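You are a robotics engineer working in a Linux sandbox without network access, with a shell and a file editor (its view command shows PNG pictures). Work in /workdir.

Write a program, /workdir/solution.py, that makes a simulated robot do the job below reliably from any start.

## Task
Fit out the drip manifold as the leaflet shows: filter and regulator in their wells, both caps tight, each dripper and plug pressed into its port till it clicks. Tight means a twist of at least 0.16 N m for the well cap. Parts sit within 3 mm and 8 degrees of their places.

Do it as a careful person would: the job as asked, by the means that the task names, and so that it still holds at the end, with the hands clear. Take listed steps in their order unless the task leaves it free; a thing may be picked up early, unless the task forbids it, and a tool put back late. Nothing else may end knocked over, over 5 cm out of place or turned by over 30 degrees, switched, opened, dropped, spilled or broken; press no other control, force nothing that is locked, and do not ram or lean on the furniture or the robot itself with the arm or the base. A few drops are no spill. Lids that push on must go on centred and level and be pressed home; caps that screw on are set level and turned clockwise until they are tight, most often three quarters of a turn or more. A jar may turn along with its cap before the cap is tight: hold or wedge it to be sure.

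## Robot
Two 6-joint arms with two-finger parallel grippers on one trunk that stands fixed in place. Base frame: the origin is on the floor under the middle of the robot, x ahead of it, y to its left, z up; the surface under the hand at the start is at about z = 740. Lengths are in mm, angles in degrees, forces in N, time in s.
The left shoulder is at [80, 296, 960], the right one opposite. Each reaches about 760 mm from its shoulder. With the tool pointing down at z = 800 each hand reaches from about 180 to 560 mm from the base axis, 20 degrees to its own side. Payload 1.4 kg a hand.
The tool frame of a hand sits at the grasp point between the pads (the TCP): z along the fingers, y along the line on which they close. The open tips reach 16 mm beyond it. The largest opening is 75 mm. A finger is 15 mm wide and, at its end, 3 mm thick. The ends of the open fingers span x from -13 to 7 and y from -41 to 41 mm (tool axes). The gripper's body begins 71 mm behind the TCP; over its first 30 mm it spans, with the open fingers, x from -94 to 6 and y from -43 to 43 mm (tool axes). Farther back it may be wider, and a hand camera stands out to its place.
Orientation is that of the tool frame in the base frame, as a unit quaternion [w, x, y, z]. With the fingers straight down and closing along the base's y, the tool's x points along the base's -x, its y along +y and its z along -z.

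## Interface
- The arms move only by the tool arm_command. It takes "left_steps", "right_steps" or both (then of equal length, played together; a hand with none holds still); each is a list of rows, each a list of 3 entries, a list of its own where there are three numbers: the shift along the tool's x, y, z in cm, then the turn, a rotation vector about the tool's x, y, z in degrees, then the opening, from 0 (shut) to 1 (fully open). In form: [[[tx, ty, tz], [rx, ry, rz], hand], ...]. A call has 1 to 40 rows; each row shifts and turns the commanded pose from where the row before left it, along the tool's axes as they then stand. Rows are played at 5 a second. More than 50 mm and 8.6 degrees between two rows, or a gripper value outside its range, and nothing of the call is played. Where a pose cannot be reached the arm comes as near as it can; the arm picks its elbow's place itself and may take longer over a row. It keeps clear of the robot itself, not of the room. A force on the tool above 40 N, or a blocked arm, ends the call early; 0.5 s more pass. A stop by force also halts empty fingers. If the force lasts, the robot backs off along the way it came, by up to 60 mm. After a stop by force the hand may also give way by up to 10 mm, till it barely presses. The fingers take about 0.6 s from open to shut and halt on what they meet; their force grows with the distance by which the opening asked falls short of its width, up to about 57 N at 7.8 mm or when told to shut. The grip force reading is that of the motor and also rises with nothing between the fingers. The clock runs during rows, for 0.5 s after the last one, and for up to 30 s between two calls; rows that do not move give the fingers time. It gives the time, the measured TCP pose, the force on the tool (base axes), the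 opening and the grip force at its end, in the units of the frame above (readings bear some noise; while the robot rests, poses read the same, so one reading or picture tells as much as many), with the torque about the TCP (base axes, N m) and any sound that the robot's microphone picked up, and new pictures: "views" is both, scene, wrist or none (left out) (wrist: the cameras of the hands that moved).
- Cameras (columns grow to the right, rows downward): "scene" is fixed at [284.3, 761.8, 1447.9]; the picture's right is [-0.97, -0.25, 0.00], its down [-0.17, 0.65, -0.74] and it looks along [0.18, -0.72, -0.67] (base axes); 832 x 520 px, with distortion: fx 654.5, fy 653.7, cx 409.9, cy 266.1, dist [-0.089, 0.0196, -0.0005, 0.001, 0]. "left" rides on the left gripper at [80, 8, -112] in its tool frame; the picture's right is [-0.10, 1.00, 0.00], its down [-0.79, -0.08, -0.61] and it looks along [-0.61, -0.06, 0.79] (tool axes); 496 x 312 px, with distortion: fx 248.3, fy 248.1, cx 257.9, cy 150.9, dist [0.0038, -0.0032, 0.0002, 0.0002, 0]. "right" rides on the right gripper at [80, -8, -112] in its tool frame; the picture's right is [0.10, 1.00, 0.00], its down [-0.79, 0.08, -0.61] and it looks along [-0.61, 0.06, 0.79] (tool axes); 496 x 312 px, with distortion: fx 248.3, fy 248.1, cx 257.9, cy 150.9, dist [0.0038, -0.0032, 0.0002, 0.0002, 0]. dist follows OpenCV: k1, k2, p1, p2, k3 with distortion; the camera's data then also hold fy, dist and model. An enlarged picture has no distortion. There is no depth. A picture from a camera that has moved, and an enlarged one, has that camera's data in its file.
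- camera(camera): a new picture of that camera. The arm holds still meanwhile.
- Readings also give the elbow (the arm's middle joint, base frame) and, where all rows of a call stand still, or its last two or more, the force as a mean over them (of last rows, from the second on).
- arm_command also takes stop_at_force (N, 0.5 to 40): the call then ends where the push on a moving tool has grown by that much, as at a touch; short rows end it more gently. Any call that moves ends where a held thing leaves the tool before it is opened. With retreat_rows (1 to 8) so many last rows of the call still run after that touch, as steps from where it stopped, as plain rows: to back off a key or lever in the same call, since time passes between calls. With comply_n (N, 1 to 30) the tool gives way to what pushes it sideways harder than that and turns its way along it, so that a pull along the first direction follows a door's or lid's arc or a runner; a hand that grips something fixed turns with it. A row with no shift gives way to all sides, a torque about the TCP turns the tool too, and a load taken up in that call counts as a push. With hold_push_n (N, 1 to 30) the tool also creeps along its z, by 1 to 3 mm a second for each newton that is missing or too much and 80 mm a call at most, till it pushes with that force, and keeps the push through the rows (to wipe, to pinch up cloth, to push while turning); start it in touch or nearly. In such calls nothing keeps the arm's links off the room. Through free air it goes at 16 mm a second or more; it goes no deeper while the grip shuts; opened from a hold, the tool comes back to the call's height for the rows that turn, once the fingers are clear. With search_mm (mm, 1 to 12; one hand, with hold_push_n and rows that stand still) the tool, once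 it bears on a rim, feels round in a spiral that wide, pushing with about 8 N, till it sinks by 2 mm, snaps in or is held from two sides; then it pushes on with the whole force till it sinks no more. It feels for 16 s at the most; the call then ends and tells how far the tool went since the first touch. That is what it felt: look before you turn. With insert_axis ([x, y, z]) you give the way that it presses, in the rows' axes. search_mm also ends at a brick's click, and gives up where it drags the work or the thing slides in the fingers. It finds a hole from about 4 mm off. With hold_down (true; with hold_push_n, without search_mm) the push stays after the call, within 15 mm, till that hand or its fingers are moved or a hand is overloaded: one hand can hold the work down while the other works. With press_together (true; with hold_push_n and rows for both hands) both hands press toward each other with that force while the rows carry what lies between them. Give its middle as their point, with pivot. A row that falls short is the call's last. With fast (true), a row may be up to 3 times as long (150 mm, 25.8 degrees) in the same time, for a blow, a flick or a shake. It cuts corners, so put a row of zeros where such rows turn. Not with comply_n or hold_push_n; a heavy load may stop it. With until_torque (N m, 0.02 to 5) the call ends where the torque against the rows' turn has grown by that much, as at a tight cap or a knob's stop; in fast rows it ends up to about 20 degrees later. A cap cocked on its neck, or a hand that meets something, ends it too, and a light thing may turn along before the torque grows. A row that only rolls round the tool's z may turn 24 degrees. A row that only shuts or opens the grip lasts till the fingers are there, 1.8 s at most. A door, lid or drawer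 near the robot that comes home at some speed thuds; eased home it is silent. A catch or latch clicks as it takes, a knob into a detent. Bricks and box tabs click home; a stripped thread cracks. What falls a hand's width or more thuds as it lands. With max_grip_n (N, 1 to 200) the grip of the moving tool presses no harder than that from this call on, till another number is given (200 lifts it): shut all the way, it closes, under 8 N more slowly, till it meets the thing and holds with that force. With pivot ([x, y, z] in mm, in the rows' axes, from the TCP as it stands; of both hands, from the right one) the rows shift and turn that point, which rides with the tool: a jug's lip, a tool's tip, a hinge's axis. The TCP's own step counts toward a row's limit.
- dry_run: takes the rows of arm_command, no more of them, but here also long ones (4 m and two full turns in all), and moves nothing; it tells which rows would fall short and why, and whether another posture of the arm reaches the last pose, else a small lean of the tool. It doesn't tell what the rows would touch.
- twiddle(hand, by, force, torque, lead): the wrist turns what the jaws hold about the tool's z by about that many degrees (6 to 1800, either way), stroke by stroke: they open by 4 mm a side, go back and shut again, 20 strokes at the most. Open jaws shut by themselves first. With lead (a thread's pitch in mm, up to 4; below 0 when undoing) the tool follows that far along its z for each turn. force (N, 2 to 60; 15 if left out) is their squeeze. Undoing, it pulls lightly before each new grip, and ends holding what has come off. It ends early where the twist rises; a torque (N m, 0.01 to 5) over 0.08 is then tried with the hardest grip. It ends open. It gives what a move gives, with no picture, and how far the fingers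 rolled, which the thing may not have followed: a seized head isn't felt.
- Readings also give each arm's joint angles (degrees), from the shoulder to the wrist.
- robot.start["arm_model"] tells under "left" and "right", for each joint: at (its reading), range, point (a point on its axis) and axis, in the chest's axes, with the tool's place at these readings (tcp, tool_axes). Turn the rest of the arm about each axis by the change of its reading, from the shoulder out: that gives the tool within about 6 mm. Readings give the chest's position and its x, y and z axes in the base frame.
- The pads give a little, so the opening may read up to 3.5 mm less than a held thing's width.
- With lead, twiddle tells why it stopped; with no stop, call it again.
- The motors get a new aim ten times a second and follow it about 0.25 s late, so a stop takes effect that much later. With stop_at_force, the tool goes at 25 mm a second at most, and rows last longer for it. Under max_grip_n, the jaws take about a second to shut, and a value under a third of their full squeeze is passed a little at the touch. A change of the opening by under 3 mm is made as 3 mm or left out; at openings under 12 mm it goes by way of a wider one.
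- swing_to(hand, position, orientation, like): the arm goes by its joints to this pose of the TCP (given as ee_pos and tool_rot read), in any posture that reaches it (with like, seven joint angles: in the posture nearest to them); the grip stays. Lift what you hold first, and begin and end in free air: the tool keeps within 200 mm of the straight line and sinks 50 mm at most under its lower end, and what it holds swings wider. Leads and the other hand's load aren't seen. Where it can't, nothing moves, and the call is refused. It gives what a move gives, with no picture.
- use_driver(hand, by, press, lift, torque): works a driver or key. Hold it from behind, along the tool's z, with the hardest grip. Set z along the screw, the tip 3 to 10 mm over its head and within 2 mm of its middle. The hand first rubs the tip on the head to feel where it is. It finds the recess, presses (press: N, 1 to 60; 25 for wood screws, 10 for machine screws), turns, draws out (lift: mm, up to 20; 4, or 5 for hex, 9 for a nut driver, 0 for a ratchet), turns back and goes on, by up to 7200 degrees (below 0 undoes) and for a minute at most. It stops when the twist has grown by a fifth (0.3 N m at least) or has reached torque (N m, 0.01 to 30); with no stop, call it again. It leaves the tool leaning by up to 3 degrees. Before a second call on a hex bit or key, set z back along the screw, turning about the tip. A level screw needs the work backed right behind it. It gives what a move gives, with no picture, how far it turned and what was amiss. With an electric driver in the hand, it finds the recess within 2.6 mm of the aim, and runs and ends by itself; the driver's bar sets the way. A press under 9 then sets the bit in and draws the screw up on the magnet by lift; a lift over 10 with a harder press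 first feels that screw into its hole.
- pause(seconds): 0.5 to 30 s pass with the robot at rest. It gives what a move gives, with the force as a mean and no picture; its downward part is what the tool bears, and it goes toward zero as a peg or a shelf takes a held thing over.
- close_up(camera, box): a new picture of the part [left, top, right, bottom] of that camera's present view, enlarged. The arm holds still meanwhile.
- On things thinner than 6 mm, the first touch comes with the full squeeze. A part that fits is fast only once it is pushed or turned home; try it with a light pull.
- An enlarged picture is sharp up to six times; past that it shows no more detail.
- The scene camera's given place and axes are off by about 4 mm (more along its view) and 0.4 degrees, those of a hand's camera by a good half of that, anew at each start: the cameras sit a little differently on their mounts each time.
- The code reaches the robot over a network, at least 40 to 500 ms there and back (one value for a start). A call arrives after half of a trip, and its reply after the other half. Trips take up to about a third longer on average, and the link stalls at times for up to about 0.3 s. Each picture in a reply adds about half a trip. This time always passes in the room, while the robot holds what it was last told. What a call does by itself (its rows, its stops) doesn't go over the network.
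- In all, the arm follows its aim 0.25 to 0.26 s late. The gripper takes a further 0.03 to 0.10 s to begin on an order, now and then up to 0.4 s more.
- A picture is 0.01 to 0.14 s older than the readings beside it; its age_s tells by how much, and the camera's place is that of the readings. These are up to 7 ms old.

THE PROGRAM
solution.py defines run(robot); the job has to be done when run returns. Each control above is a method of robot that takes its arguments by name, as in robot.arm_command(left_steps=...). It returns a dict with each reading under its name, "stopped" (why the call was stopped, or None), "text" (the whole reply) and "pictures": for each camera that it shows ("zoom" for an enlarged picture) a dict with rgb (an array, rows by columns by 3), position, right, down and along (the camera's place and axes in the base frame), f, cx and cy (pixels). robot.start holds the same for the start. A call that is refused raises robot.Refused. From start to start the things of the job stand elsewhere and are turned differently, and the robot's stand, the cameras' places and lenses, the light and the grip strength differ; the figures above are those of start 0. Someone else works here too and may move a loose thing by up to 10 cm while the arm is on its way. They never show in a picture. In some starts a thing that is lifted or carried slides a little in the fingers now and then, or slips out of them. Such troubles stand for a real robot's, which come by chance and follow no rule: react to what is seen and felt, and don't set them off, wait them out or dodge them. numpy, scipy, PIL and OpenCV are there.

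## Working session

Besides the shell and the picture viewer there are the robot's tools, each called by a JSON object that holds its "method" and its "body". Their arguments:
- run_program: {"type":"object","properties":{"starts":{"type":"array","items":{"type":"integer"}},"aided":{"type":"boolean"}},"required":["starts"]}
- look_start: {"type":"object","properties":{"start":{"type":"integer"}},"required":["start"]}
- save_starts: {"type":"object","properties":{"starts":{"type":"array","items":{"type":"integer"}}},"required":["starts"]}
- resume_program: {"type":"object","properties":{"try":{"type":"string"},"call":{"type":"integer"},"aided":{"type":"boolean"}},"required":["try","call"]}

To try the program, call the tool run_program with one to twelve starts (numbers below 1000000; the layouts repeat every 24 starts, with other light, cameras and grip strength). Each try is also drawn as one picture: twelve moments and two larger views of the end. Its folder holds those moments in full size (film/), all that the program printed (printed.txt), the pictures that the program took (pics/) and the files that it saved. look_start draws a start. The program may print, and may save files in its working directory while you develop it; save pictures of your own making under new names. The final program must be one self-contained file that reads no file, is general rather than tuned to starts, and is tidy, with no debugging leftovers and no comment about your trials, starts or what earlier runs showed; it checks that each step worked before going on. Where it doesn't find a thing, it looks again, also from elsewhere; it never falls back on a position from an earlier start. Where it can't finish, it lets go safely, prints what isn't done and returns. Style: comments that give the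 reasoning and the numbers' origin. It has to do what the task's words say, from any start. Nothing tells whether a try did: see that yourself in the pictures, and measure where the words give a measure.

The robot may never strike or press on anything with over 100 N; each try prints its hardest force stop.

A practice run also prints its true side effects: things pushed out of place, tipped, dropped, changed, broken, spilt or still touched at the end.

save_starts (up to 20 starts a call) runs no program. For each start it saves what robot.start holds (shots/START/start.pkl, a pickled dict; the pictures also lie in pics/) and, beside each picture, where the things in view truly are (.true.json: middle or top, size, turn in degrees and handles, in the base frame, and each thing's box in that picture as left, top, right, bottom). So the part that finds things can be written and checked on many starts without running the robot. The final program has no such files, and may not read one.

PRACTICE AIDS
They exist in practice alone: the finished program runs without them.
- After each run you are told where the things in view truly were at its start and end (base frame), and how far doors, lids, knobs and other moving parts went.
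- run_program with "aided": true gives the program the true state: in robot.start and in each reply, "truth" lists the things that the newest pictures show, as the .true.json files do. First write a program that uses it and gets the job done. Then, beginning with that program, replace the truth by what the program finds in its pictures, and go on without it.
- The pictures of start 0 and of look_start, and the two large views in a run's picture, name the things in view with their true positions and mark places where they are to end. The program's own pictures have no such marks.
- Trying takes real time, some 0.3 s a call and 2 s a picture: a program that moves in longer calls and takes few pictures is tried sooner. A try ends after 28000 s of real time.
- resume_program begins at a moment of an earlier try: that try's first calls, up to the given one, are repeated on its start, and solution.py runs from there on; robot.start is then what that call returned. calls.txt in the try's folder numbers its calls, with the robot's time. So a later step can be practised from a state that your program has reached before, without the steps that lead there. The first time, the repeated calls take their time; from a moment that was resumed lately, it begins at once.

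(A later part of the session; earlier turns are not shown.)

```bash
cd /workdir && cat src/45_finding.py src/50_kinematics.py src/55_arm.py
```

```text
def on_level(view, pixels, level):
    """Where the rays through some pixels meet a level."""
    rays = view.rays(pixels)
    return view.eye + rays * (level - view.eye[2]) / np.minimum(rays[:, 2:], -1e-3)


def even_out(view, known):
    """Lamps of different colour, glare and shadows tint the bench as much as white plastic differs
    from it. So divide the picture by the colour that the bare bench has within 70 mm."""
    pixels = view.grid(view.size[0] // 60)[0]
    points, colours = on_level(view, pixels, BENCH_Z), view.rgb[pixels[:, 1], pixels[:, 0]]
    bare = (abs(colour_features(colours)) < (0.7, 0.025, 0.04)).all(1) & view.shows(points) & ~known.hides(view.eye, points)
    nodes = (np.mgrid[:5, :8][::-1].reshape(2, -1).T + 0.5) * view.size / (8, 5)
    around = [colours[bare & (norm(points - node) < 70)] for node in on_level(view, nodes, BENCH_Z)]
    tint = [np.median(np.vstack([each, np.ones((8, 3))]), axis=0) for each in around]
    view.rgb /= cv2.resize(np.float32(tint).reshape(5, 8, 3), tuple(view.size))
    return view


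def patches(view, paint, level, known=Body()):
    """The patches of a paint that no known thing accounts for, as points on a level,
    each with the area (mm2) that it shows to the camera."""
    mask = (view.chances[..., paint] > 0.5).astype(np.uint8)
    pixels = np.argwhere(mask)[:, ::-1]
    points = on_level(view, pixels, level)
    mask[pixels[:, 1], pixels[:, 0]] = view.shows(points) & np.isinf(known.hit(view.eye, view.rays(pixels))[0])
    count, labels, stats, _ = cv2.connectedComponentsWithStats(cv2.morphologyEx(mask, cv2.MORPH_OPEN, np.ones((4, 4))))
    labels = labels[pixels[:, 1], pixels[:, 0]]
    found = [points[labels == i] for i in range(1, count) if stats[i, cv2.CC_STAT_AREA] > 8]
    return sorted(((patch, (view.scale(patch) ** -2.0).sum()) for patch in found), key=lambda pair: -pair[1])


def match_part(view, kind, places, others, within):
    """Slide each of some poses of a part over the picture to where its colours fit best.
    Gives (score, pose, ray to its middle there), best first. A perfect fit scores 1, a bare bench 0."""
    middle = apply(places[0], kind.middle)
    stride = max(1, int(view.scale(middle) * 0.9))
    half = int((0.5 * np.hypot(kind.height, 2 * kind.radius) + 4) * view.scale(middle) / stride)
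    window = stride * np.mgrid[-half:half + 1, -half:half + 1][::-1].reshape(2, -1).T
    pixels, shape = view.grid(stride)
    depth, behind = (others + view.cover.moved(view.place)).hit(view.eye, view.rays(pixels))
    open_to_view = (depth > norm(middle - view.eye) - kind.radius / 2).reshape(shape)
    # A colour that a known thing would show there anyway tells nothing.
    votes = {paint: ((2 * view.chances[::stride, ::stride, paint] - 1) * open_to_view
                     * (ALIKE[behind] != ALIKE[paint]).reshape(shape)).astype(np.float32)
             for paint in set(kind.solid.paint)}
    matches, too_far = [], (norm(pixels - view.project(middle)) > within * view.scale(middle)).reshape(shape)
    for place in places:
        paints = kind.at(place).hit(view.eye, view.rays(view.project(apply(place, kind.middle)) + window))[1]
        paints = paints.reshape(2 * half + 1, -1)
        around = (cv2.dilate((paints >= 0).astype(np.uint8), np.ones((7, 7))) > 0) & (paints < 0)
        score = -cv2.filter2D(np.maximum(votes[kind.paint], 0), -1, around.astype(np.float32))
        for paint, vote in votes.items():
            score += cv2.filter2D(vote, -1, (paints == paint).astype(np.float32), borderType=cv2.BORDER_CONSTANT)
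        score[too_far] = -1e6
        matches.append((score.max(), (paints >= 0).sum(), place, view.rays(pixels[[score.argmax()]])[0]))
    matches.sort(key=lambda match: -match[0])
    return [(0.5 + 0.5 * score / matches[0][1], place, ray) for score, _, place, ray in matches]


def fit_resting_part(view, kind, near, others):
    """The pose of a part that rests near a point, on the bench or on one of the other things,
    with the quality of the fit."""
    places = [kind.resting(np.r_[near[:2], BENCH_Z], yaw, tilt)
              for tilt in kind.tilts for yaw in (range(0, 360, 15) if tilt % 180 else [0])]
    tried, fits = [], [(0, None, 0.0)]
    for score, place, ray in match_part(view, kind, places, others, 0.7 * kind.height):
        if len(tried) == 4 or score < 0.3:
            break
        if any(angle(place[:3, 2], axis) < 25 for axis in tried):
            continue
        tried.append(place[:3, 2])
        old = apply(place, kind.middle)
        for level in (0, BOARD_TOP, BLOCK_TOP, BODY_TOP):
            middle = view.eye + ray * (old[2] + level - view.eye[2]) / min(ray[2], -1e-3)
            if level and abs(middle[2] - others.hit(middle, -UP[None])[0][0] - BENCH_Z - level) > 2:
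                continue
            start = pose(middle - old) @ place
            motion, quality = fit_edges([view], kind.at(start), Freedom(middle, (4, 4, 0.7), (0.3, 0.3, 8)), others, gap=1)
            usual = abs(angle(place[:3, 2], UP) - kind.tilts[0]) < 1 and not level
            fits.append((score + quality + 0.25 * usual, motion @ start, quality))
    return max(fits, key=lambda fit: fit[0])[1:]


# --------------------------------------------------------------------------------------
# The robot's build, from its arm model and from pictures. The six joints are counted as:
# yaw (anticlockwise from ahead), shoulder, elbow, wrist pitch, wrist swing (0 in the arm's
# plane) and roll.
# --------------------------------------------------------------------------------------

OUTWARD = {"left": 1, "right": -1}
LINKS = np.array([(0, 0, 0), (20, 0, 0), (0, 0, 264), (-60, 0, 245), (0, 0, 74), (0, 0, 0)], float)
AXES = np.array([(0, 0, 1), (0, 1, 0), (0, 1, 0), (0, 1, 0), (-1, 0, 0), (0, 0, 1)], float)
WRIST_TO_TOOL = np.array([44.0, 0.0, 166.3])
# A few degrees inside the joints' ranges. The elbow stays 14 degrees short of straight,
# where the force readings would go wild, and the arm stays ahead of the shoulders.
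LOWEST, HIGHEST = np.array([(-100, -70, 28, -85, -85, -116), (100, 110, 168, 87, 85, 116)], float)


def shoulder(side):
    return np.array([60.0, 300.0 * OUTWARD[side], 960.0])


def forward(side, joints):
    """The poses of the six links and of the tool."""
    frames = [pose(shoulder(side))]
    for link, axis, turn in zip(LINKS, AXES, joints):
        frames.append(frames[-1] @ pose(link, rot(*(axis * turn))))
    return np.array(frames[1:] + [frames[-1] @ pose(WRIST_TO_TOOL)])


def inverse(side, tools):
    """The joint angles for one tool pose or many, elbow up; NaN where it is out of reach."""
    x, y, z, position = np.moveaxis(tools[..., :3, :], -1, 0)
    wrist = position - tools[..., :3, :3] @ WRIST_TO_TOOL - shoulder(side)
    ahead = unit(wrist * [1, 1, 0])
    pitch = np.arctan2(-(z * ahead).sum(-1), -z[..., 2])
    swing = np.arcsin(np.clip((z * np.cross(UP, ahead)).sum(-1), -1, 1))
    unrolled = np.sin(pitch)[..., None] * UP - np.cos(pitch)[..., None] * ahead
    roll = np.arctan2(-(y * unrolled).sum(-1), (x * unrolled).sum(-1))
    _, offset, upper, fore, last, _ = norm(LINKS)
    out, up = norm(wrist[..., :2]) - offset + last * np.sin(pitch), wrist[..., 2] + last * np.cos(pitch)
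    span = np.hypot(out, up)
    with np.errstate(invalid="ignore"):
        lean = np.arctan2(out, up) - np.arccos((upper ** 2 + span ** 2 - fore ** 2) / (2 * upper * span))
        bend = np.arccos((span ** 2 - upper ** 2 - fore ** 2) / (2 * upper * fore))
    elbow = bend - np.arctan2(LINKS[3, 0], LINKS[3, 2])
    return np.degrees(np.stack([np.arctan2(wrist[..., 1], wrist[..., 0]), lean, elbow,
                                np.pi + pitch - lean - elbow, swing, roll], -1))


def jacobian(side, joints):
    """The tool's shift (mm) and turn (degrees) for one degree of each joint."""
    frames = forward(side, joints)
    axes = np.einsum("nij,nj->ni", frames[:6, :3, :3], AXES)
    return np.c_[np.radians(np.cross(axes, frames[6, :3, 3] - frames[:6, :3, 3])), axes].T


# Cross-sections of a finger: z, then x from and to on its pad, then x and height of its back.
FINGER = np.array([(14, -4.6, 5.9, 7.0, 2.4), (0, -16.8, 6, 4.9, 6.1), (-30, -35.7, 3.3, 8.3, 12.2),
                   (-48, -52.5, 5.3, 6.1, 22.6), (-71, -62, 6, 6, 25)])


def finger_corners(width):
    """By finger, section and corner, in the tool frame."""
    one = np.array([[(low, 0, z), (high, 0, z), (back, thick, z), (low, 0.7 * thick, z)]
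                    for z, low, high, back, thick in FINGER]) + (0, width / 2, 0)
    return np.array([one, one * [1, -1, 1]])


def fingers(width, pieces=4):
    return Body([Hull(finger[i:i + 2].reshape(-1, 3), SIDE) for finger in finger_corners(width) for i in range(pieces)])


GRIPPER_RAIL = Body([Slab((-94, -66, -100), (8, 66, -62), SIDE)])
STAND = Body([Slab((-100, -455, 800), (165, 455, 896), DARK)])


@lru_cache(64)
def hand_balls(side, width):
    """Balls (x, y, z, radius) in the tool frame that cover the hand. They include the room that
    each piece needs, which grows from the fingertips back because the wrist's angle is unsure."""
    corners, balls = finger_corners(width), []
    for z in (14, 9, 4, -2, -9, -17, -26, -37, -48, -60):
        at = np.interp(-z, -FINGER[:, 0], range(len(FINGER)))
        section = corners[:, int(at)] + at % 1 * (corners[:, int(at) + 1] - corners[:, int(at)])
        for share in np.linspace(0, 1, 2 + (14 - z) // 14):
            points = (share * section[:, [0, 3]] + (1 - share) * section[:, [1, 2]]).reshape(-1, 3)
            balls += [(*point, (14 - z) / 25) for point in points]
    balls += [(x, y, -86, 18) for x in np.linspace(-82, -6, 5) for y in np.linspace(-34, 34, 4)]
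    balls += [(-44, 0, z, 38) for z in (-115, -140, -166)]
    return np.array(balls + [(x, 8 * OUTWARD[side], -126, 14) for x in (15, 40, 62)] + [(88, 9 * OUTWARD[side], -122, 24)])


def arm_balls(side, tools, joints, hand):
    """The middles and radii of balls that cover the arm beyond its elbow, for each of some poses."""
    yaw, lean, pitch = np.radians([joints[:, 0], joints[:, 1], joints[:, 1:4].sum(1)])[..., None]
    ahead = np.c_[np.cos(yaw), np.sin(yaw), 0 * yaw]
    wrist = tools[:, :3, 3] - tools[:, :3, :3] @ WRIST_TO_TOOL
    elbow = shoulder(side) + LINKS[1, 0] * ahead + LINKS[2, 2] * (np.sin(lean) * ahead + np.cos(lean) * UP)
    knuckle = wrist - LINKS[4, 2] * (np.sin(pitch) * ahead + np.cos(pitch) * UP)
    motor = wrist + 68 * (np.sin(pitch) * UP - np.cos(pitch) * ahead)
    links = np.stack([motor] + [elbow + share * (knuckle - elbow) for share in np.linspace(0, 1, 5)], 1)
    middles = np.einsum("nij,kj->nki", tools[:, :3, :3], hand[:, :3]) + tools[:, None, :3, 3]
    return np.concatenate([middles, links], 1), np.r_[hand[:, 3], np.full(6, 55)]


# --------------------------------------------------------------------------------------
# An arm. Its joints are springs with dry friction, and their readings are a little off.
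# --------------------------------------------------------------------------------------

class Setback(Exception):
    """A step didn't work out; it may when it is tried afresh."""


STIFFNESS = np.radians([80, 80, 80, 10, 10, 10])        # N m a degree, from pressing on the bench
FRICTION = np.array([0.4, 1.3, 1.2, 0.95, 0.95, 0.9])   # degrees by which a joint trails its command
PLAY = np.array([0.2, 0.1, 0.1, 0.1, 0.1, 0.1])         # degrees by which a link trails its reading
MASSES = np.array([0.0, 0.65, 1.15, 0.7, 0.6, 0.4, 0.3])    # kg, lumped at the joints and the tool
SAG = np.array([0.0, 0.07, 0.07, 0.2, 0.0, 0.0])        # degrees that a link bends for each N m of weight
LEAST_STEP = np.array([0.15, 0.2, 0.3, 0.6, 0.4, 0.3])  # degrees that a joint jumps when it comes unstuck
JOINT_SETS = np.indices((2,) * 6).reshape(6, -1).T[1:]
MISS_WEIGHTS = np.array([1, 1, 0.3, 0.25, 0.25, 0.1])   # of mm along and degrees about x, y, z


class Arm:
    """Joint angles and poses are the true ones unless they are called read or aimed."""

    def __init__(self, robot, side):
        self.robot, self.side = robot, side
        self.base, self.offsets, self.sag, self.slack = np.eye(4), np.zeros(6), SAG, np.zeros(6)
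        self.local = np.eye(4)                          # a correction that holds near the present posture
        self.lags = np.array([-FRICTION, FRICTION])     # aim minus reading, going down and going up
        self.rising, self.push = np.ones(6, int), 0.0
        self._take(robot.start)
        self.aim, self.opening = forward(side, self.read)[6], self.width
        self.mount = inv(self.aim) @ camera_pose(robot.start["pictures"][side])
        self.bench_colour = np.ones(3)
        self.held = self.grip = None                    # a part, and its pose in the tool frame

    def _take(self, reply):
        self.reply, self.width = reply, reply[self.side + "_width"]
        yaw, lean, _, elbow, pitch, swing, roll = reply[self.side + "_joint angles"]
        sign = OUTWARD[self.side]
        read = np.array([-sign * yaw, lean, elbow, pitch, sign * (swing - 90), -sign * roll])
        # The angles come in tenths of a degree; the position reading is finer and sharpens them.
        slopes = jacobian(self.side, read)[:3]
        miss = reply[self.side + "_ee_pos"] - forward(self.side, read)[6, :3, 3]
        self.read = read + slopes.T @ np.linalg.solve(slopes @ slopes.T + 8 * np.eye(3), miss)

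    def misreading(self, joints):
        """True angles minus read ones: a fixed offset, and the links' bending under their weight."""
        frames = forward(self.side, joints)
        levers = frames[None, :, :3, 3] - frames[:6, None, :3, 3]
        moments = np.cross(np.einsum("jk,jkx->jx", np.triu(np.tile(MASSES, (6, 1))), levers), -9.81e-3 * UP)
        return self.offsets + self.sag * np.einsum("ni,nij,nj->n", moments, frames[:6, :3, :3], AXES)

    @property
    def joints(self):
        return self.read + self.misreading(self.read) - self.slack

    @property
    def tool(self):
        return self.tool_at(self.joints)

    def tool_at(self, joints):
        return self.local @ self.base @ forward(self.side, joints)[6]

    def solve(self, tools):
        """The joint angles for tool poses, and the degrees they have to spare (below 0: none)."""
        joints = inverse(self.side, inv(self.local @ self.base) @ tools)
        read = joints - self.offsets
        return joints, np.nan_to_num(np.minimum(read - LOWEST, HIGHEST - read).min(-1), nan=-90.0)

    def _rows_to(self, aim):
        """Rows from the present aim to a new one, each within 50 mm and 8.6 degrees."""
        start, whole = self.aim, inv(self.aim) @ aim
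        count = int(max(norm(whole[:3, 3]) / 48, norm(rotvec(whole)) / 8.4)) + 1
        rows = []
        for i in range(count):
            goal = blend(start, aim, (i + 1) / count)
            step, self.aim = inv(self.aim) @ goal, goal
            rows.append([(step[:3, 3] / 10).tolist(), rotvec(step).tolist(), float(np.clip(self.opening / 75, 0, 1))])
        return rows

    def reset_aim(self):
        """Rows only shift the aim, so after a stop it is no longer known. In free air, set it outright."""
        self.aim = forward(self.side, self.read + self.lags.mean(0))[6]
        self._take(self.robot.swing_to(
            hand=self.side, position=self.aim[:3, 3].tolist(), like=list(self.reply[self.side + "_joint angles"]),
            orientation=np.roll(Rotation.from_matrix(self.aim[:3, :3]).as_quat(), 1).tolist()))

    def _play(self, rows, **options):
        for first in range(0, len(rows), 40):
            self._take(self.robot.arm_command(**{self.side + "_steps": rows[first:first + 40]}, **options))
            if self.reply["stopped"] or "out of reach" in self.reply["text"]:
                reason = self.reply["stopped"] or "out of reach"
                self.aim = forward(self.side, self.read)[6]
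                raise Setback(f"the {self.side} arm stopped: {reason}")

    def follow(self, path, push=0.0, touching=False, **options):
        """Go through joint angles, one a row, each joint aimed ahead by what it trails.
        With a push (N, downward) the springs are wound up to give that force by the end."""
        before, last, rows = self.read, self.joints, []
        pushes = np.linspace(self.push, push, len(path) + 1)
        for i, joints in enumerate(path):
            moves = abs(joints - last) > 0.04
            rising = np.where(moves, joints > last, self.rising)
            turns_back, self.rising = (rising != self.rising).any(), rising
            if turns_back and i == 0:
                rows += self._rows_to(self._aim_for(last, pushes[0]))
            last = np.where(moves, joints, last)
            rows += self._rows_to(self._aim_for(last, pushes[i + 1]))
        self.push = push
        try:
            self._play(rows + self._rows_to(self.aim), **options)
        finally:
            self.slack = np.clip(self.slack + self.read - before, -PLAY, PLAY)
        if not (push or touching):
            self._learn_lags(before)

    def _aim_for(self, joints, push):
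        torques = -push * np.degrees(jacobian(self.side, joints)[2]) / 1000
        ahead = self.lags[self.rising, range(6)] + PLAY * (2 * self.rising - 1) + torques * (1 / STIFFNESS + self.sag)
        return forward(self.side, joints - self.misreading(joints) + ahead)[6]

    def _learn_lags(self, before):
        """In free air, what a joint now trails is its lag in the direction that it went."""
        surprise = inverse(self.side, self.aim) - self.read - self.lags[self.rising, range(6)]
        self.lags[self.rising, range(6)] += surprise
        # After a long way the change is one of weight, and holds for the other direction too.
        if abs(self.read - before).max() > 20:
            self.lags[1 - self.rising, range(6)] = self.lags[self.rising, range(6)] - 2 * FRICTION * (2 * self.rising - 1)

    def straight(self, goal, step=20.0):
        """The joint angles along the straight way to a pose, at most `step` mm or half as many degrees apart."""
        start = self.tool
        whole = inv(start) @ goal
        count = int(max(norm(whole[:3, 3]), 2.5 * norm(rotvec(whole))) / step) + 1
        path, spare = self.solve(np.array([blend(start, goal, (i + 1) / count) for i in range(count)]))
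        if spare.min() < -2:
            raise Setback(f"the {self.side} arm can't reach there")
        return path

    def move(self, goal, step=20.0, **options):
        self.follow(self.straight(goal, step), **options)

    def settle(self, goal, within, point=(0, 0, 0)):
        """Correct till a point of the tool is that near to its place, above all sideways. Each joint that
        moves adds its own jerk, so each time only those joints move that promise the least miss."""
        for _ in range(10):
            lever = self.tool[:3, :3] @ point
            miss = np.r_[apply(goal, point) - apply(self.tool, point), rotvec(goal @ inv(self.tool))] * MISS_WEIGHTS
            if norm(miss) < within:
                return
            shifts, turns = np.split(jacobian(self.side, self.joints).T, 2, axis=1)
            slopes = JOINT_SETS[:, :, None] * np.c_[shifts + np.cross(np.radians(turns), lever), turns] * MISS_WEIGHTS
            steps = np.linalg.solve(slopes @ slopes.transpose(0, 2, 1) + 0.003 * np.eye(6), slopes @ miss[:, None])[..., 0]
            steps = np.sign(steps) * np.maximum(abs(steps), LEAST_STEP)
            left = norm(miss - np.einsum("nj,njk->nk", steps, slopes)) ** 2 + norm(0.4 * LEAST_STEP * norm(slopes)) ** 2
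            self.follow([self.joints + steps[left.argmin()]])

    def set_fingers(self, width, force=200):
        self.opening = width
        self._play(self._rows_to(self.aim) * 2, max_grip_n=force)

    def look(self, points=None):
        """A sharp picture of the hand camera's whole view, or of the part round some points."""
        picture = close_up(self.robot, self.side, self.tool @ self.mount, points)
        return View(picture, self.tool @ self.mount, self.bench_colour, self.cover(self.width))

    def cover(self, width):
        """What of the hand is in its camera's view, in the camera's frame."""
        return (fingers(width) + GRIPPER_RAIL).moved(inv(self.mount))


def close_up(robot, camera, place, points):
    lens = robot.start["pictures"][camera]
    size = np.array(lens["rgb"].shape[1::-1])
    low, span = np.zeros(2), size
    if points is not None:
        local = apply(inv(place), points)
        pixels = (lens["cx"], lens["cy"]) + lens["f"] * local[:, :2] / np.maximum(local[:, 2:], 1.0)
        pixels = np.clip(pixels, 0, size)
        span = size * np.clip((np.ptp(pixels, axis=0) / size).max(), 1 / 5, 1)
        low = np.clip((pixels.min(0) + pixels.max(0) - span) / 2, 0, size - span)
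    return robot.close_up(camera=camera, box=[int(edge) for edge in np.r_[low, low + span]])["pictures"]["zoom"]
```

```bash
cd /workdir && cat src/60_workplace.py src/65_eyes.py
```

```text
# --------------------------------------------------------------------------------------
# The workplace: what is where, and how an arm gets about in it.
# --------------------------------------------------------------------------------------

class Part:
    def __init__(self, kind, place):
        self.kind, self.place, self.seat = kind, place, None

    @property
    def middle(self):
        return apply(self.place, self.kind.middle)


class Workplace:
    def __init__(self, robot):
        self.robot, self.arms = robot, [Arm(robot, side) for side in OUTWARD]
        self.manifold = self.block = self.leaflet = None
        self.parts = []

    def things(self, but=()):
        """All that is known to stand on the bench."""
        body = STAND
        for solids, place in ((MANIFOLD, self.manifold), (PIPE, self.manifold), (DRIPPER_BLOCK, self.block),
                              (LEAFLET, self.leaflet)):
            if place is not None and solids not in but:
                body += Body(solids, place)
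        held = [arm.held for arm in self.arms]
        return sum((part.kind.at(part.place) for part in self.parts if part not in [*but, *held]), body)

    def room(self, arm, tools, width, but=(), up_to=25.0):
        """The gap between the arm and all else at each of some tool poses; -99 where it can't reach."""
        joints, spare = arm.solve(tools)
        hand, gaps = hand_balls(arm.side, width), np.full(len(tools), -99.0)
        if arm.held is not None and arm.held not in but:
            kind = arm.held.kind
            hand = np.vstack([hand] + [(*apply(arm.grip, z * UP), kind.radius + 2) for z in (4, kind.height - 4)])
        middles, radii = arm_balls(arm.side, tools[spare >= 0], joints[spare >= 0], hand)
        # Heights are known better than places, so a gap to the bench counts threefold.
        free = radii + np.minimum(3 * (middles[..., 2] - radii - BENCH_Z), up_to)
        free = self.things(but).distance(middles.reshape(-1, 3), free.ravel()).reshape(free.shape)
        gaps[spare >= 0] = (free - radii).min(1)
        return gaps

    def travel(self, arm, goal):
        """Take an arm to some joint angles, over an arch as high as the things on the way call for."""
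        for other in self.arms:
            if other is not arm and abs(other.read - parked(other)).max() > 15 and not np.array_equal(goal, parked(arm)):
                self.travel(other, parked(other))
        start, arm.local = arm.joints, np.eye(4)
        if abs(goal - start).max() < 2.5 and np.array_equal(goal, parked(arm)):
            return
        for arch in (0, 8, 16, 28, 42):
            count = int(max(abs(goal - start).max(), 2 * arch) / 5) + 2
            share = (1 - np.cos(np.linspace(0, np.pi, count + 1)))[:, None] / 2
            path = start + share * (goal - start) - arch * np.sqrt(abs(np.sin(np.pi * share))) * np.eye(6)[1]
            path[1:-1] = np.clip(path[1:-1], LOWEST + arm.offsets + 0.1, HIGHEST + arm.offsets - 0.1)
            tools = np.array([arm.tool_at(joints) for joints in path])
            gaps = self.room(arm, tools, arm.width)
            # Near its ends the way can't be clearer than the ends are.
            ends = np.maximum(gaps[[0, -1]], 0) - 1.5 + 0.15 * norm(tools[:, None, :3, 3] - tools[[0, -1], :3, 3])
            if (gaps >= np.minimum(ends.min(1), 24))[1:-1].all():
                return arm.follow(path[1:])
        raise Setback(f"the {arm.side} arm finds no clear way")

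    def viewpoints(self, arm, target, distance, steep=False):
        """Joint angles from which the hand's camera sees a point just beyond the fingertips, nearest first."""
        sight = unit(np.array([-0.42, 0.0, 0.9]))
        tools = np.array([pose(target, pointing(yaw, lean)) @ pose(-arm.mount[:3, 3] - distance * sight)
                          for yaw in range(-150, 151, 15) for lean in range(-30, 41, 10)])
        tools = tools[(self.room(arm, tools, 75) > 20) & (arm.solve(tools)[1] > 4)]
        joints = arm.solve(tools)[0]
        slant = np.degrees(np.arccos(-tools[:, 2, :3] @ sight))
        return list(joints[np.argsort(abs(joints - arm.joints).max(1) + 5 * steep * slant)])


def parked(arm):
    """Folded out to the side, clear of the other arm and of the scene camera's view."""
    return np.array([85.0 * OUTWARD[arm.side], -5, 105, 70, 0, 0])


# --------------------------------------------------------------------------------------
# Looking: finding the things, and finding out by how much the arms' readings are off.
# --------------------------------------------------------------------------------------

KINDS = [FILTER, REGULATOR, CAP, RED_DRIPPER, GREEN_DRIPPER, BLUE_DRIPPER, PLUG]
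WORK_ZONE = np.array([370, 580])    # half the size of the bench that is searched, in the manifold's frame
GOOD_FIT = 0.5      # share of a model's edges that a picture must bear out


class Eyes:
    def __init__(self, place):
        self.place, self.robot = place, place.robot
        self.scene_pose, self.bench_colour = camera_pose(self.robot.start["pictures"]["scene"]), np.ones(3)

    def scene(self, points=None):
        return View(close_up(self.robot, "scene", self.scene_pose, points), self.scene_pose, self.bench_colour)

    def colour_of_bench(self, views):
        colours = []
        for view in views:
            pixels = view.grid(6)[0]
            points = on_level(view, pixels, BENCH_Z)
            bare = ((abs(points[:, :2] - (450, 0)) < (230, 480)).all(1) & view.shows(points)
                    & ~self.place.things().hides(view.eye, points))
            colours.append(view.rgb[pixels[bare, 1], pixels[bare, 0]])
        return np.median(np.vstack(colours), axis=0)

    def find_manifold(self, view, look):
        """The board's colour gives its middle and its length; the whole model, on an enlarged picture,
        tells which end is which. Gives the motion that would put that picture's camera right."""
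        found = [patch for patch, _ in patches(view, BOARD, BENCH_Z + BOARD_TOP) if norm(patch[0, :2]) < 900]
        for first in found[:3]:
            points = np.vstack([patch for patch in found if norm(patch.mean(0) - first.mean(0)) < 200])
            middle = np.r_[cv2.minAreaRect(points[:, :2].astype(np.float32))[0], BENCH_Z]
            yaw = heading(np.linalg.svd(points - points.mean(0), full_matrices=False)[2][0])
            guesses, fits = [pose(middle, rot(z=yaw + turn)) for turn in (90, -90)], []
            near = look(apply(guesses[0], cube(30 * UP, np.array([100, 215, 35]))))
            for guess in guesses:
                for shift, turn in (((30, 30, 0.1), (0.01, 0.01, 8)), (6, (0.1, 0.1, 2))):
                    freedom = Freedom(guess[:3, 3], shift, turn)
                    guess = fit_colours(near, Body(MANIFOLD + PIPE, guess), freedom) @ guess
                motion, quality = fit_edges([near], Body(MANIFOLD, guess), Freedom(middle, 8, (1, 1, 2)),
                                            Body(PIPE, guess), reach=5, gap=2.5)
                fits.append((quality, motion @ guess))
            quality, seen = max(fits, key=lambda fit: fit[0])
            if quality > GOOD_FIT:
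                # The manifold lies flat on the bench, so whatever else the fit says is the camera's error.
                self.place.manifold = pose((*seen[:2, 3], BENCH_Z), rot(z=heading(seen[:, 0])))
                return self.place.manifold @ inv(seen)

    def in_reach(self, point):
        """Whether a point is on the stretch of bench round the manifold that the arms can get at."""
        return (abs(apply(inv(self.place.manifold), point)[:2]) < WORK_ZONE).all()

    def find_leaflet(self, view):
        """It stands somewhere behind the manifold. The wall is as pale as it is, so its pictures lead the search."""
        guess, others = self.place.manifold @ pose((225, 0, 0)), self.place.things(but=[LEAFLET])
        for shift in ((40, 90, 0.1), (15, 20, 0.1)):
            freedom = Freedom(guess[:3, 3], shift, (0.01, 0.01, 4))
            guess = fit_colours(view, Body(LEAFLET + LEAFLET_PICTURES, guess), freedom, others) @ guess
        self.place.leaflet = fit_edges([view], Body(LEAFLET, guess), freedom, others, reach=15, gap=5)[0] @ guess

    def find_block(self, view):
        others = self.place.things(but=[DRIPPER_BLOCK])
        for patch, area in patches(view, BLOCK, BENCH_Z + 14, others):
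            if area > 4000 and self.in_reach(patch.mean(0)):
                middle, size, turn = cv2.minAreaRect(patch[:, :2].astype(np.float32))
                guess = pose((*middle, BENCH_Z), rot(z=turn + 90 * (size[0] < size[1])))
                freedom = Freedom(guess[:3, 3], (8, 8, 0.1), (0.01, 0.01, 4))
                start = fit_colours(view, Body(DRIPPER_BLOCK, guess), freedom, others)
                motion, quality = fit_edges([view], Body(DRIPPER_BLOCK, guess), freedom, others, 4, 3, start)
                if quality > GOOD_FIT or self.place.block is None:
                    self.place.block = motion @ guess

    def sight_manifold(self, view, freedom, others, rough=False):
        """Put a picture's camera where the manifold in it says that it is. Tells whether that worked."""
        body = Body(MANIFOLD, self.place.manifold)
        start = fit_colours(view, body + Body(PIPE, self.place.manifold), freedom) if rough else np.eye(4)
        motion, quality = fit_edges([view], body, freedom, others, 3, 2.5, start)
        if quality > GOOD_FIT:
            view.place = inv(motion) @ view.place
        return quality > GOOD_FIT

    def sight_from_postures(self, arm):
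        """Look at the manifold from postures that differ as much as can be, each with another opening.
        The fingers' outlines tell how the camera sits on the hand."""
        place = self.place
        targets = apply(place.manifold, [(0, -60, BODY_TOP), (0, 40, BODY_TOP)])
        choice = np.array([joints for target in targets for joints in place.viewpoints(arm, target, 290)])
        taken, views, states = [choice[abs(choice - arm.joints).max(1).argmin()]], [], []
        for _ in range(5):
            taken.append(choice[norm(choice[:, None] - taken).min(1).argmax()])
        for joints, width in zip(sorted(taken, key=lambda joints: joints[5]), (15, 75, 30, 60, 15, 75)):
            arm.opening = width
            place.travel(arm, joints)
            views.append(arm.look())
            states.append((arm.read - arm.slack, arm.tool, arm.width))
        arm.bench_colour = self.colour_of_bench(views)
        for view in views:
            view.rgb /= arm.bench_colour
        arm.mount = fit_mount(views, [width for _, _, width in states], arm.mount)
        sightings = []
        for view, (read, tool, width) in zip(views, states):
            view.place, view.cover = tool @ arm.mount, arm.cover(width)
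            if self.sight_manifold(view, Freedom(tool[:3, 3], 10, 3), place.things(but=[MANIFOLD]), rough=True):
                sightings.append((read, view.place @ inv(arm.mount)))
        calibrate(arm, sightings)

    def missing(self):
        return [kind for kind in KINDS if sum(part.kind is kind for part in self.place.parts) < kind.count]

    def spot_parts(self, look, points=None):
        """Add the missing parts that a camera sees. Each patch of a part's colour and about its size
        is checked in an enlarged picture. Gives the spots that stay in doubt."""
        place, doubts = self.place, []
        view = even_out(look(points), place.things())
        for paint in {kind.paint for kind in self.missing()}:
            for patch, area in patches(view, paint, BENCH_Z + 12, place.things()):
                spot = patch.mean(0)
                likely = [kind for kind in self.missing() if kind.paint == paint and 0.5 < area / kind.radius ** 2 < 14]
                if not likely or not self.in_reach(spot) or place.things().hides(view.eye, spot[None])[0]:
                    continue
                near = even_out(look(cube(spot, max(kind.height for kind in likely))), place.things())
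                found, quality, kind = max(((*fit_resting_part(near, kind, spot, place.things()), kind) for kind in likely),
                                           key=lambda fit: fit[1])
                if quality > GOOD_FIT:
                    place.parts.append(Part(kind, found))
                else:
                    doubts.append(spot)
        return doubts

    def survey(self):
        """Look over the bench with the scene camera, a quarter at a time."""
        doubts = []
        for arm in self.place.arms:
            self.place.travel(arm, parked(arm))
        for corner in cube(0, np.r_[WORK_ZONE, 0])[::2]:
            if self.missing():
                quarter = cube(0.45 * corner + 25 * UP, 0.55 * abs(corner) + 25 * UP)
                doubts += self.spot_parts(self.scene, apply(self.place.manifold, quarter))
        return doubts

    def face(self, target, distance, arms=None):
        """Bring a hand's camera to look down on a point. Gives the arm, or None if none can."""
        for arm in sorted(arms or self.place.arms, key=lambda arm: norm(target - shoulder(arm.side))):
            for joints in self.place.viewpoints(arm, target, distance, steep=True)[:1]:
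                arm.opening = 75
                self.place.travel(arm, joints)
                return arm

    def sweep(self, doubts):
        """Seek what is still missing with the hands' cameras: first where it may have been seen, then all over."""
        spots = [(x, y, 10) for y in (-200, 0, 200, -400, 400) for x in (0, 170, -200)]
        for spot in doubts[:4] + list(apply(self.place.manifold, spots)):
            arm = self.missing() and self.face(spot, 300)
            if arm:
                self.spot_parts(arm.look)

    def get_bearings(self):
        place = self.place
        for arm in place.arms:
            arm.reset_aim()
            place.travel(arm, parked(arm))
        view = self.scene(cube(np.array([480, -50, BENCH_Z]), np.array([200, 480, 0])))
        self.bench_colour = self.colour_of_bench([view])
        view.rgb /= self.bench_colour
        error = self.find_manifold(view, self.scene)
        if error is None:
            raise Setback("the manifold is nowhere to be seen")
        self.scene_pose = error @ self.scene_pose
        self.find_leaflet(self.scene(apply(place.manifold, cube(np.array([300, 0, 130]), np.array([150, 380, 130])))))
        self.find_block(self.scene(apply(place.manifold, cube(np.array([0, -280, 0]), np.array([220, 180, 0])))))
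        doubts = self.survey()
        for arm in place.arms[::-1]:
            self.sight_from_postures(arm)
        self.sweep(doubts)


def calibrate(arm, sightings):
    """Find the errors of the arm's base, joints and camera with which its readings give the poses that were seen.
    The spreads are the errors to be expected; the fingers have already fixed the camera's shift."""
    base, mount = Freedom(shoulder(arm.side), 15, 0.6), Freedom(np.zeros(3), 0.6, 0.3)

    def misfit(unknowns):
        at_base, offsets, sag, at_camera = unknowns.reshape(4, 6)
        arm.base, arm.offsets, arm.sag = base.motion(at_base), offsets * (0.5, 1, 1, 3, 2, 3.5), SAG * (1 + 0.5 * sag)
        misses = [inv(seen) @ arm.tool_at(read + arm.misreading(read)) @ mount.motion(at_camera) for read, seen in sightings]
        # The play in the joints leaves about 0.6 mm and 0.2 degrees unexplained; a miss far beyond that counts less.
        misses = np.ravel([(miss[:3, 3] / 0.6, rotvec(miss) / 0.2) for miss in misses])
        return np.r_[misses / (1 + (misses / 4) ** 2) ** 0.25, unknowns]

    best = least_squares(misfit, np.zeros(24)).x
    misfit(best)
    arm.mount = mount.motion(best[18:]) @ arm.mount


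def fit_mount(views, widths, mount):
    """The camera's pose in the tool frame. To fit one motion to pictures of different openings,
    each picture gets its own pair of fingers."""
    for view in views:
        view.place, view.cover = mount, GRIPPER_RAIL.moved(inv(mount))
    motion = fit_edges(views, [fingers(width, 3) for width in widths], Freedom(np.zeros(3), 3, 0.05), reach=4, gap=1)[0]
    return inv(motion) @ mount
```

```bash
cd /workdir && cat src/70_plan.py dev/x0.py dev/probe.py dev/x5lib.py dev/x5.py
```

```text
# --------------------------------------------------------------------------------------
# Planning. A part that lies on its side has to turn by a right angle on its way, so the hand
# takes it leaning one way and sets it leaning the other. Each choice has a merit: 1 where
# there is room and reach to spare, 0 where there is none.
# --------------------------------------------------------------------------------------

Grip = namedtuple("Grip", "pose lean width merit")     # the part in the tool frame
Hold = namedtuple("Hold", "merit tool opening")     # the hand at a part that rests somewhere
Plan = namedtuple("Plan", "merit arm grip take put")

PAD_POINTS = {(-1.5, 0, 6): 1.0, (-0.5, 0, 8.5): 0.9, (0.5, 0, 11.5): 0.5}     # with their merits
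HOVER = 40.0    # mm above a part from where the hand looks at it and goes straight down


@lru_cache
def grips(kind):
    """Across its axis at any lean; or end to end, which only serves to shift it."""
    found = []
    for pad, merit in PAD_POINTS.items():
        found += [Grip(pose(pad, pointing(0, lean).T) @ pose(-kind.neck * UP), lean, 2 * kind.radius, merit)
                  for lean in range(-180, 180, 5)]
        found += [Grip(pose(pad, rot(x=turn)) @ pose(-kind.middle), np.nan, kind.height, 0.6 * merit) for turn in (90, -90)]
    return found


def merit_of(amount, ample):
    """Rises steeply from none, and still a little beyond what is ample."""
    share = np.maximum(amount, 0) / ample
    return 0.9 * np.minimum(share, 1) + 0.1 * share / (share + 1)


def best_hold(place, arm, part, where, grip, gaps=(22, 14, 8), least=0.02):
    """The best way for a hand to be at a part with some grip. The part is round, so the hand may be anywhere round its axis."""
    tools = where @ SPINS @ inv(grip.pose)
    # On a slanting line the fingers would push a part into the bench or lift it off it.
    merits = grip.merit * merit_of(arm.solve(tools)[1] + 1, 10) * (1 - 1.5 * tools[:, 2, 1] ** 2) * (tools[:, 2, 2] < -0.3)
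    merits *= arm.solve(raised(tools, HOVER))[1] >= 0
    tools, merits, best = tools[merits > least], merits[merits > least], Hold(0.0, None, None)
    for gap in gaps:
        bonus = merit_of(gap, gaps[0]) ** 0.5
        if len(tools) and merits.max() * bonus > best.merit:
            room = place.room(arm, np.vstack([tools, raised(tools, HOVER / 2), raised(tools, HOVER)]), grip.width + gap, [part])
            total = merits * bonus * merit_of(room.reshape(3, -1).min(0), 6)
            if total.max() > best.merit:
                best = Hold(total.max(), tools[total.argmax()], grip.width + gap)
    return best


SPINS = np.array([pose(rotation=rot(z=spin)) for spin in range(0, 360, 10)])


def plan_fitting(place, part, where, seat, puts, leans=(-60, 60)):
    """The best way to bring a part from a pose to its seat with one grip. The holds at the seat are kept in `puts`."""
    best = Plan(0.0, None, None, None, None)
    for arm in place.arms:
        for i, grip in enumerate(grips(part.kind)):
            if not leans[0] <= grip.lean <= leans[1] or grip.merit < best.merit or puts.get((arm, i), grip).merit <= best.merit:
                continue
            take = best_hold(place, arm, part, where, grip, least=best.merit)
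            if take.merit > best.merit:
                if (arm, i) not in puts:
                    puts[arm, i] = best_hold(place, arm, part, raised(seat, 4), grip._replace(merit=1), gaps=(10,))
                if take.merit * puts[arm, i].merit > best.merit:
                    best = Plan(take.merit * puts[arm, i].merit, arm, grip, take, puts[arm, i])
    return best


import sys,pickle
np.set_printoptions(precision=2,suppress=True,linewidth=190)
def quiet(): sys.stdout=open('out.txt','w',buffering=1)
def extra(r): return [x for x in r['text'].split('\n') if not x.startswith(('left_','right_','chest','time')) and 'joints allow' not in x]
DOWN=np.diag([-1.,1,-1])
def toolR(az,tilt=0,roll=0): return rot(z=az)@rot(y=-tilt)@DOWN@rot(z=roll)
def jgo(a,q,speed=6):
    if np.ndim(q)==2:
        q,sp=a.solve(q);assert sp>-1,(q,sp)
    q0=a.joints;n=int(abs(q-q0).max()/speed*1.3)+2
    a.follow([q0+(q-q0)*(1-np.cos(np.pi*(i+1)/n))/2 for i in range(n)])
def park(a): jgo(a,np.array([85*OUTWARD[a.side],-5,105,70,0,0.]))
# ---- development probe: logs and overlays
import time as _t, os as _os
_N=[0];_ROBOT=[None];_TRUTH={};_NOW=[0.]
def _draw(v,B,gap=1.):
    im=np.clip(v.rgb[:,:,::-1]*[118,135,145],0,255).astype(np.uint8).copy()
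    if B.pieces:
        for u in v.project(B.edges(v.eye,gap)[0]):
            if abs(u).max()<3000: cv2.circle(im,tuple((u*16).astype(int)),8,(0,255,0),-1,cv2.LINE_AA,4)
    return im
def shot(v,B,tag,gap=1.):
    _N[0]+=1;cv2.imwrite('o%03d_%s.jpg'%(_N[0],tag.replace(' ','_')),_draw(v,B,gap));return 'o%03d'%_N[0]
def log(*a): print('%6.1f #%d'%(_NOW[0],_CALLS[0]),*a,file=_LOG,flush=True)
_PIC=[0];_LOG=None;_CALLS=[0]
_KEY={'red dripper':'red dripper','green dripper':'green dripper','blue dripper':'blue dripper','plug':'blanking plug','filter':'mesh filter','regulator':'pressure regulator','cap':'well cap'}
def truth_of(kind,place):
    if place is None: return ''
    m=apply(place,kind.middle);T=[t for t in _TRUTH.get('t') or [] if t['name']==_KEY[kind.name]]
    s='at %s yaw %.0f tilt %.1f'%(m.round(1),heading(place[:,2]),angle(place[:3,2],UP))
    if T:
        t=min(T,key=lambda t:norm(t['centre']-m));s+=' | TRUE err %s yaw %s tilt %s'%((m-t['centre']).round(1),t['yaw'],t['tilt'])
    return s
class _Spy:
    def __init__(s,r): s._r=r;s.start=r.start;s.Refused=r.Refused
    def __getattr__(s,n):
        def f(**k):
            r=getattr(s._r,n)(**k);_CALLS[0]+=1;_NOW[0]=r.get('time',_NOW[0])
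            if n=='close_up':_PIC[0]+=1
            if r.get('truth'):
                _TRUTH['t']=r['truth'];S=_TRUTH.setdefault('seen',{})
                for t in r['truth']:
                    key=(*t['centre'],t['yaw'],t['tilt']);L=S.setdefault(t['name'],[])
                    if key not in L:
                        if len(L)>=(2 if t['name'][:3] in 'red gre blu bla wel' else 1) and t['name']!=_TRUTH.get('busy'): log('   CHANGED',t['name'],key)
                        L.append(key)
            if n!='close_up':
                e=[x for x in extra(r) if x and not x.startswith('truth')]
                if e or r['stopped']: log('   <',n,r['stopped'] or '',e)
            return r
        return f
def spy(robot):
    global _LOG
    _LOG=open('log.txt','w');return _Spy(robot)
_frp=fit_resting_part
def fit_resting_part(view,kind,near,others,*a,**k):
    keep('rest',view,kind=kind.name,near=near,others=others)
    p,q=_frp(view,kind,near,others,*a,**k)
    log('rest',kind.name,'q %.2f'%q,truth_of(kind,p),shot(view,kind.at(p) if p is not None else Body(),'rest_%s_%.2f'%(kind.name,q)))
    return p,q
_sm=Eyes.sight_manifold
def _sight(s,view,freedom,others,*a,**k):
    p0=view.place;ok=_sm(s,view,freedom,others,*a,**k);m=view.place@inv(p0)
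    log('sight',ok,'q %.2f'%_Q[0],apply(m,freedom.pivot)-freedom.pivot,rotvec(m),shot(view,s.place.things(),'man_%.2f'%_Q[0],2.5));return ok
Eyes.sight_manifold=_sight
_fe=fit_edges;_Q=[0]
def fit_edges(*a,**k):
    r=_fe(*a,**k);_Q[0]=r[1];return r
_vi=View.__init__
def _vinit(s,picture,place,bench,*a,**k):
    _vi(s,picture,place,bench,*a,**k);s._pic=picture['rgb'];s._bench=bench
View.__init__=_vinit
def keep(tag,v,**k):
    with open('views.pkl','ab') as f: pickle.dump(_plain(dict(k,tag=tag,n=_N[0]+1,pic=cv2.imencode('.png',v._pic)[1],bench=v._bench,place=v.place,cover=v.cover,f=v.f,cx=v.centre[0],cy=v.centre[1],truth=_TRUTH.get('t'))),f)
def _plain(x):
    if isinstance(x,dict): return {k:_plain(v) for k,v in x.items()}
    if isinstance(x,Body): return ('Body',[(type(s).__name__,dict(c=s.hull.points,p=s.paint) if isinstance(s,Hull) else s.__dict__,pl) for s,pl in x.pieces])
    if isinstance(x,Freedom): return ('Freedom',x.__dict__)
    return x
def T(name):
    return [(t['centre'],t['yaw'],t['tilt']) for t in _TRUTH.get('t') or [] if t['name']==_KEY[name]]
def pick(W,E,a,p,grip,hold):
    a.opening=hold.opening;W.travel(a,a.solve(raised(hold.tool,HOVER))[0])
    v=even_out(a.look(cube(p.middle,p.kind.height*.5+16)),W.things());pl,q=fit_resting_part(v,p.kind,p.middle,W.things([p]));assert q>.3
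    m=apply(pl,p.kind.middle);mo=pose(m-p.middle)@about(p.middle,align(p.place[:3,2],pl[:3,2]));p.place=mo@p.place;tool=mo@hold.tool
    a.move(raised(tool,22),8);a.move(tool,5);log('at pick',(inv(tool)@a.tool)[:3,3],rotvec(inv(tool)@a.tool))
    a.settle(tool,1.2);log('settled',(inv(tool)@a.tool)[:3,3])
    a.set_fingers(0,30);a.set_fingers(0);log('width',a.width,a.reply[a.side+'_gripper_force'])
    a.held,a.grip=p,inv(a.tool)@p.place
    a.move(raised(a.tool,HOVER),10);inhand(a,grip.pose)
def inhand(a,ref):
    k=a.held.kind;c=apply(a.grip,k.middle);v=a.look(cube(apply(a.tool,c),k.height*.5+8));v.place=a.mount
    g=pose((0,-c[1],0))@about(c,align(a.grip[:3,2],a.grip[:3,2]*[1,0,1]))@a.grip
    m,q=fit_edges([v],k.at(g),Freedom(c,(2,.7,2),(1,5,1)),reach=3,gap=.7);a.grip=m@g
    log('inhand q %.2f'%q,'moved',apply(m,c)-c,rotvec(m),'vs plan',apply(a.grip,k.middle)-apply(ref,k.middle),shot(v,k.at(a.grip),'hand'))
def sight(W,E,a,seat):
    v=a.look(cube(seat[:3,3],np.array([55,55,25])));p0=v.place
    if a.held: v.cover=v.cover+a.held.kind.at(inv(a.mount)@a.grip)
    if E.sight_manifold(v,Freedom(seat[:3,3],2.5,.4),W.things(but=[MANIFOLD])): a.local=v.place@inv(p0)@a.local
def err(a,seat):
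    e=inv(seat)@a.tool@a.grip;return np.r_[e[:3,3],angle(e[:3,2],UP)]
def ilc(a,goal,seat,back,n=4):
    for i in range(n):
        q=a.solve(goal)[0];a.follow([q-back*.5,q-back]);a.follow([q-back*s for s in(.66,.33,0)]);log('ilc',err(a,seat),a.joints-q)
SEATS={'filter':[(*FILTER_WELL,25)],'regulator':[(*REGULATOR_WELL,25)],'cap':[(*FILTER_WELL,54),(*REGULATOR_WELL,54)],
'red dripper':[NEAR_PORTS[0],FAR_PORTS[2]],'green dripper':[FAR_PORTS[0],NEAR_PORTS[3]],'blue dripper':[NEAR_PORTS[1],FAR_PORTS[3]],'plug':[FAR_PORTS[1],NEAR_PORTS[2]]}
def toolfor(tool,g,seat):
    tool=tool.copy();tool[:3,:3]=align((tool@g)[:3,2],UP)@tool[:3,:3];tool[:3,3]+=seat[:3,3]-(tool@g)[:3,3];return tool
def insert(W,E,a,p,put,seat,depth,within):
    tool=toolfor(put,a.grip,seat)
    W.travel(a,a.solve(raised(tool,depth+30))[0]);a.move(raised(tool,depth+10),8);inhand(a,a.grip);sight(W,E,a,raised(seat,depth));tool=toolfor(put,a.grip,seat)
    for k in range(5):
        e2=np.eye(6)[1]/-jacobian(a.side,a.joints)[2,1];hover=a.tool_at(a.solve(raised(tool,depth))[0]-3*e2)
        a.move(hover,8);a.settle(hover,within,a.grip[:3,3]);log('hover',err(a,seat),T(p.kind.name))
        q=a.joints;h=err(a,seat)[2]-depth
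        a.follow([q+h*e2,q+(h+2)*e2,q+(h+4)*e2],push=1.5);log('down',err(a,seat),a.reply[a.side+'_force'])
        if err(a,seat)[2]<depth-3: break
    a.move(tool,5,push=3);log('seated',err(a,seat),a.reply[a.side+'_force']);sight(W,E,a,raised(seat,depth));log(T(p.kind.name))
def letgo(a,p,seat):
    a.follow([a.joints]*2,touching=True);a.set_fingers(2*p.kind.radius+10);log('opened',err(a,seat));a.held=None;p.place=seat;a.move(raised(a.tool,45),10)
def run(robot):
    robot=spy(robot);W=Workplace(robot);E=Eyes(W);E.sweep=lambda d:None
    E.get_bearings()
    a=W.arms[0];c=np.array([400,330,860.]);eye=unit(E.scene_pose[:3,3]-c)
    TT=np.array([pose(c,rot(z=y)@rot(x=s)@pointing(0,l)) for y in range(-180,180,5) for s in range(-60,61,5) for l in range(-60,61,10)]);TT=TT[a.solve(TT)[1]>3]
    for ax,w in ((1,22),(0,22),(0,44)):
        best=TT[np.argsort(-abs(TT[:,:3,ax]@eye))[:60]];t=best[W.room(a,best,w)>20][0];a.opening=w;W.travel(a,a.solve(t)[0]);a.set_fingers(w)
        v=E.scene(cube(apply(a.tool,[-10,0,-70]),70));keep('hand',v,tool=a.tool,w=a.width)
    for kind in (FILTER,REGULATOR,RED_DRIPPER,CAP):
      for n,(p,st) in enumerate(zip(sorted([p for p in W.parts if p.kind is kind],key=lambda p:p.middle[0]),SEATS[kind.name])):
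        seat=pose(apply(W.manifold,(*st,40.5)[:3]));pl=plan_fitting(W,p,p.place,seat,{},(-60,60) if kind is RED_DRIPPER else (10,15));a=pl.arm
        _TRUTH['busy']=_KEY[kind.name];log('plan',kind.name,pl.merit,a.side,a.solve(pl.take.tool)[0],a.solve(pl.put.tool)[0],pl.grip.lean)
        pick(W,E,a,p,pl.grip,pl.take)
        insert(W,E,a,p,pl.put.tool,seat,(PORT_TOP if kind is RED_DRIPPER else WELL_TOP)+740-seat[2,3],.5 if kind.height>50 else .8)
        if kind is CAP:
            for stroke in range(5):
                base=toolfor(a.tool,a.grip,a.tool@a.grip if 0 else pose((*seat[:2,3],(a.tool@a.grip)[2,3])))
                path,sp=a.solve(np.array([about(seat[:3,3],rot(z=-t))@base for t in np.arange(5,200,5)]));path=path[:np.argmax(np.r_[sp,-1]<3)]
                for i in range(0,len(path),6):
                    a.follow(path[i:i+6],push=3);log('turn',stroke,i*5+5*len(path[i:i+6]),err(a,seat),path[i:i+6][-1]-a.joints,a.reply[a.side+'_moment'],a.width)
                a.look();log(T('cap'))
                a.follow([a.joints],touching=True);a.set_fingers(58);base=a.tool
                path,sp=a.solve(np.array([about(seat[:3,3],rot(z=t))@base for t in np.arange(8,200,8)]));path=path[:np.argmax(np.r_[sp,-1]<3)]
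                a.follow(path);a.set_fingers(0,30);a.set_fingers(0)
            letgo(a,p,seat);return
        letgo(a,p,seat);a.look();log(T(kind.name))
        if kind is RED_DRIPPER:
            a=min(W.arms,key=lambda a:norm(seat[:3,3]-shoulder(a.side)));yaw=heading(seat[:3,3]-shoulder(a.side));g=pose((-.5,0,8.5),pointing(0,10).T)@pose((0,0,-20));tool=raised(seat,1.5)@pose(rotation=rot(z=yaw))@inv(g)
            a.opening=36;W.travel(a,a.solve(raised(tool,30))[0]);sight(W,E,a,seat);a.move(tool,6);a.settle(tool,1);a.set_fingers(0,30);a.set_fingers(0);a.grip=g
            q=a.joints
            for f in (4,8,12,16,20,24,28,32):
                a.follow([q]*2,push=f);log('push',f,err(a,seat),a.reply[a.side+'_force'])
                if 'snap' in a.reply['text']: break
            a.follow([q]*4,touching=True);letgo(a,p,seat);a.look();log(T(kind.name))
```

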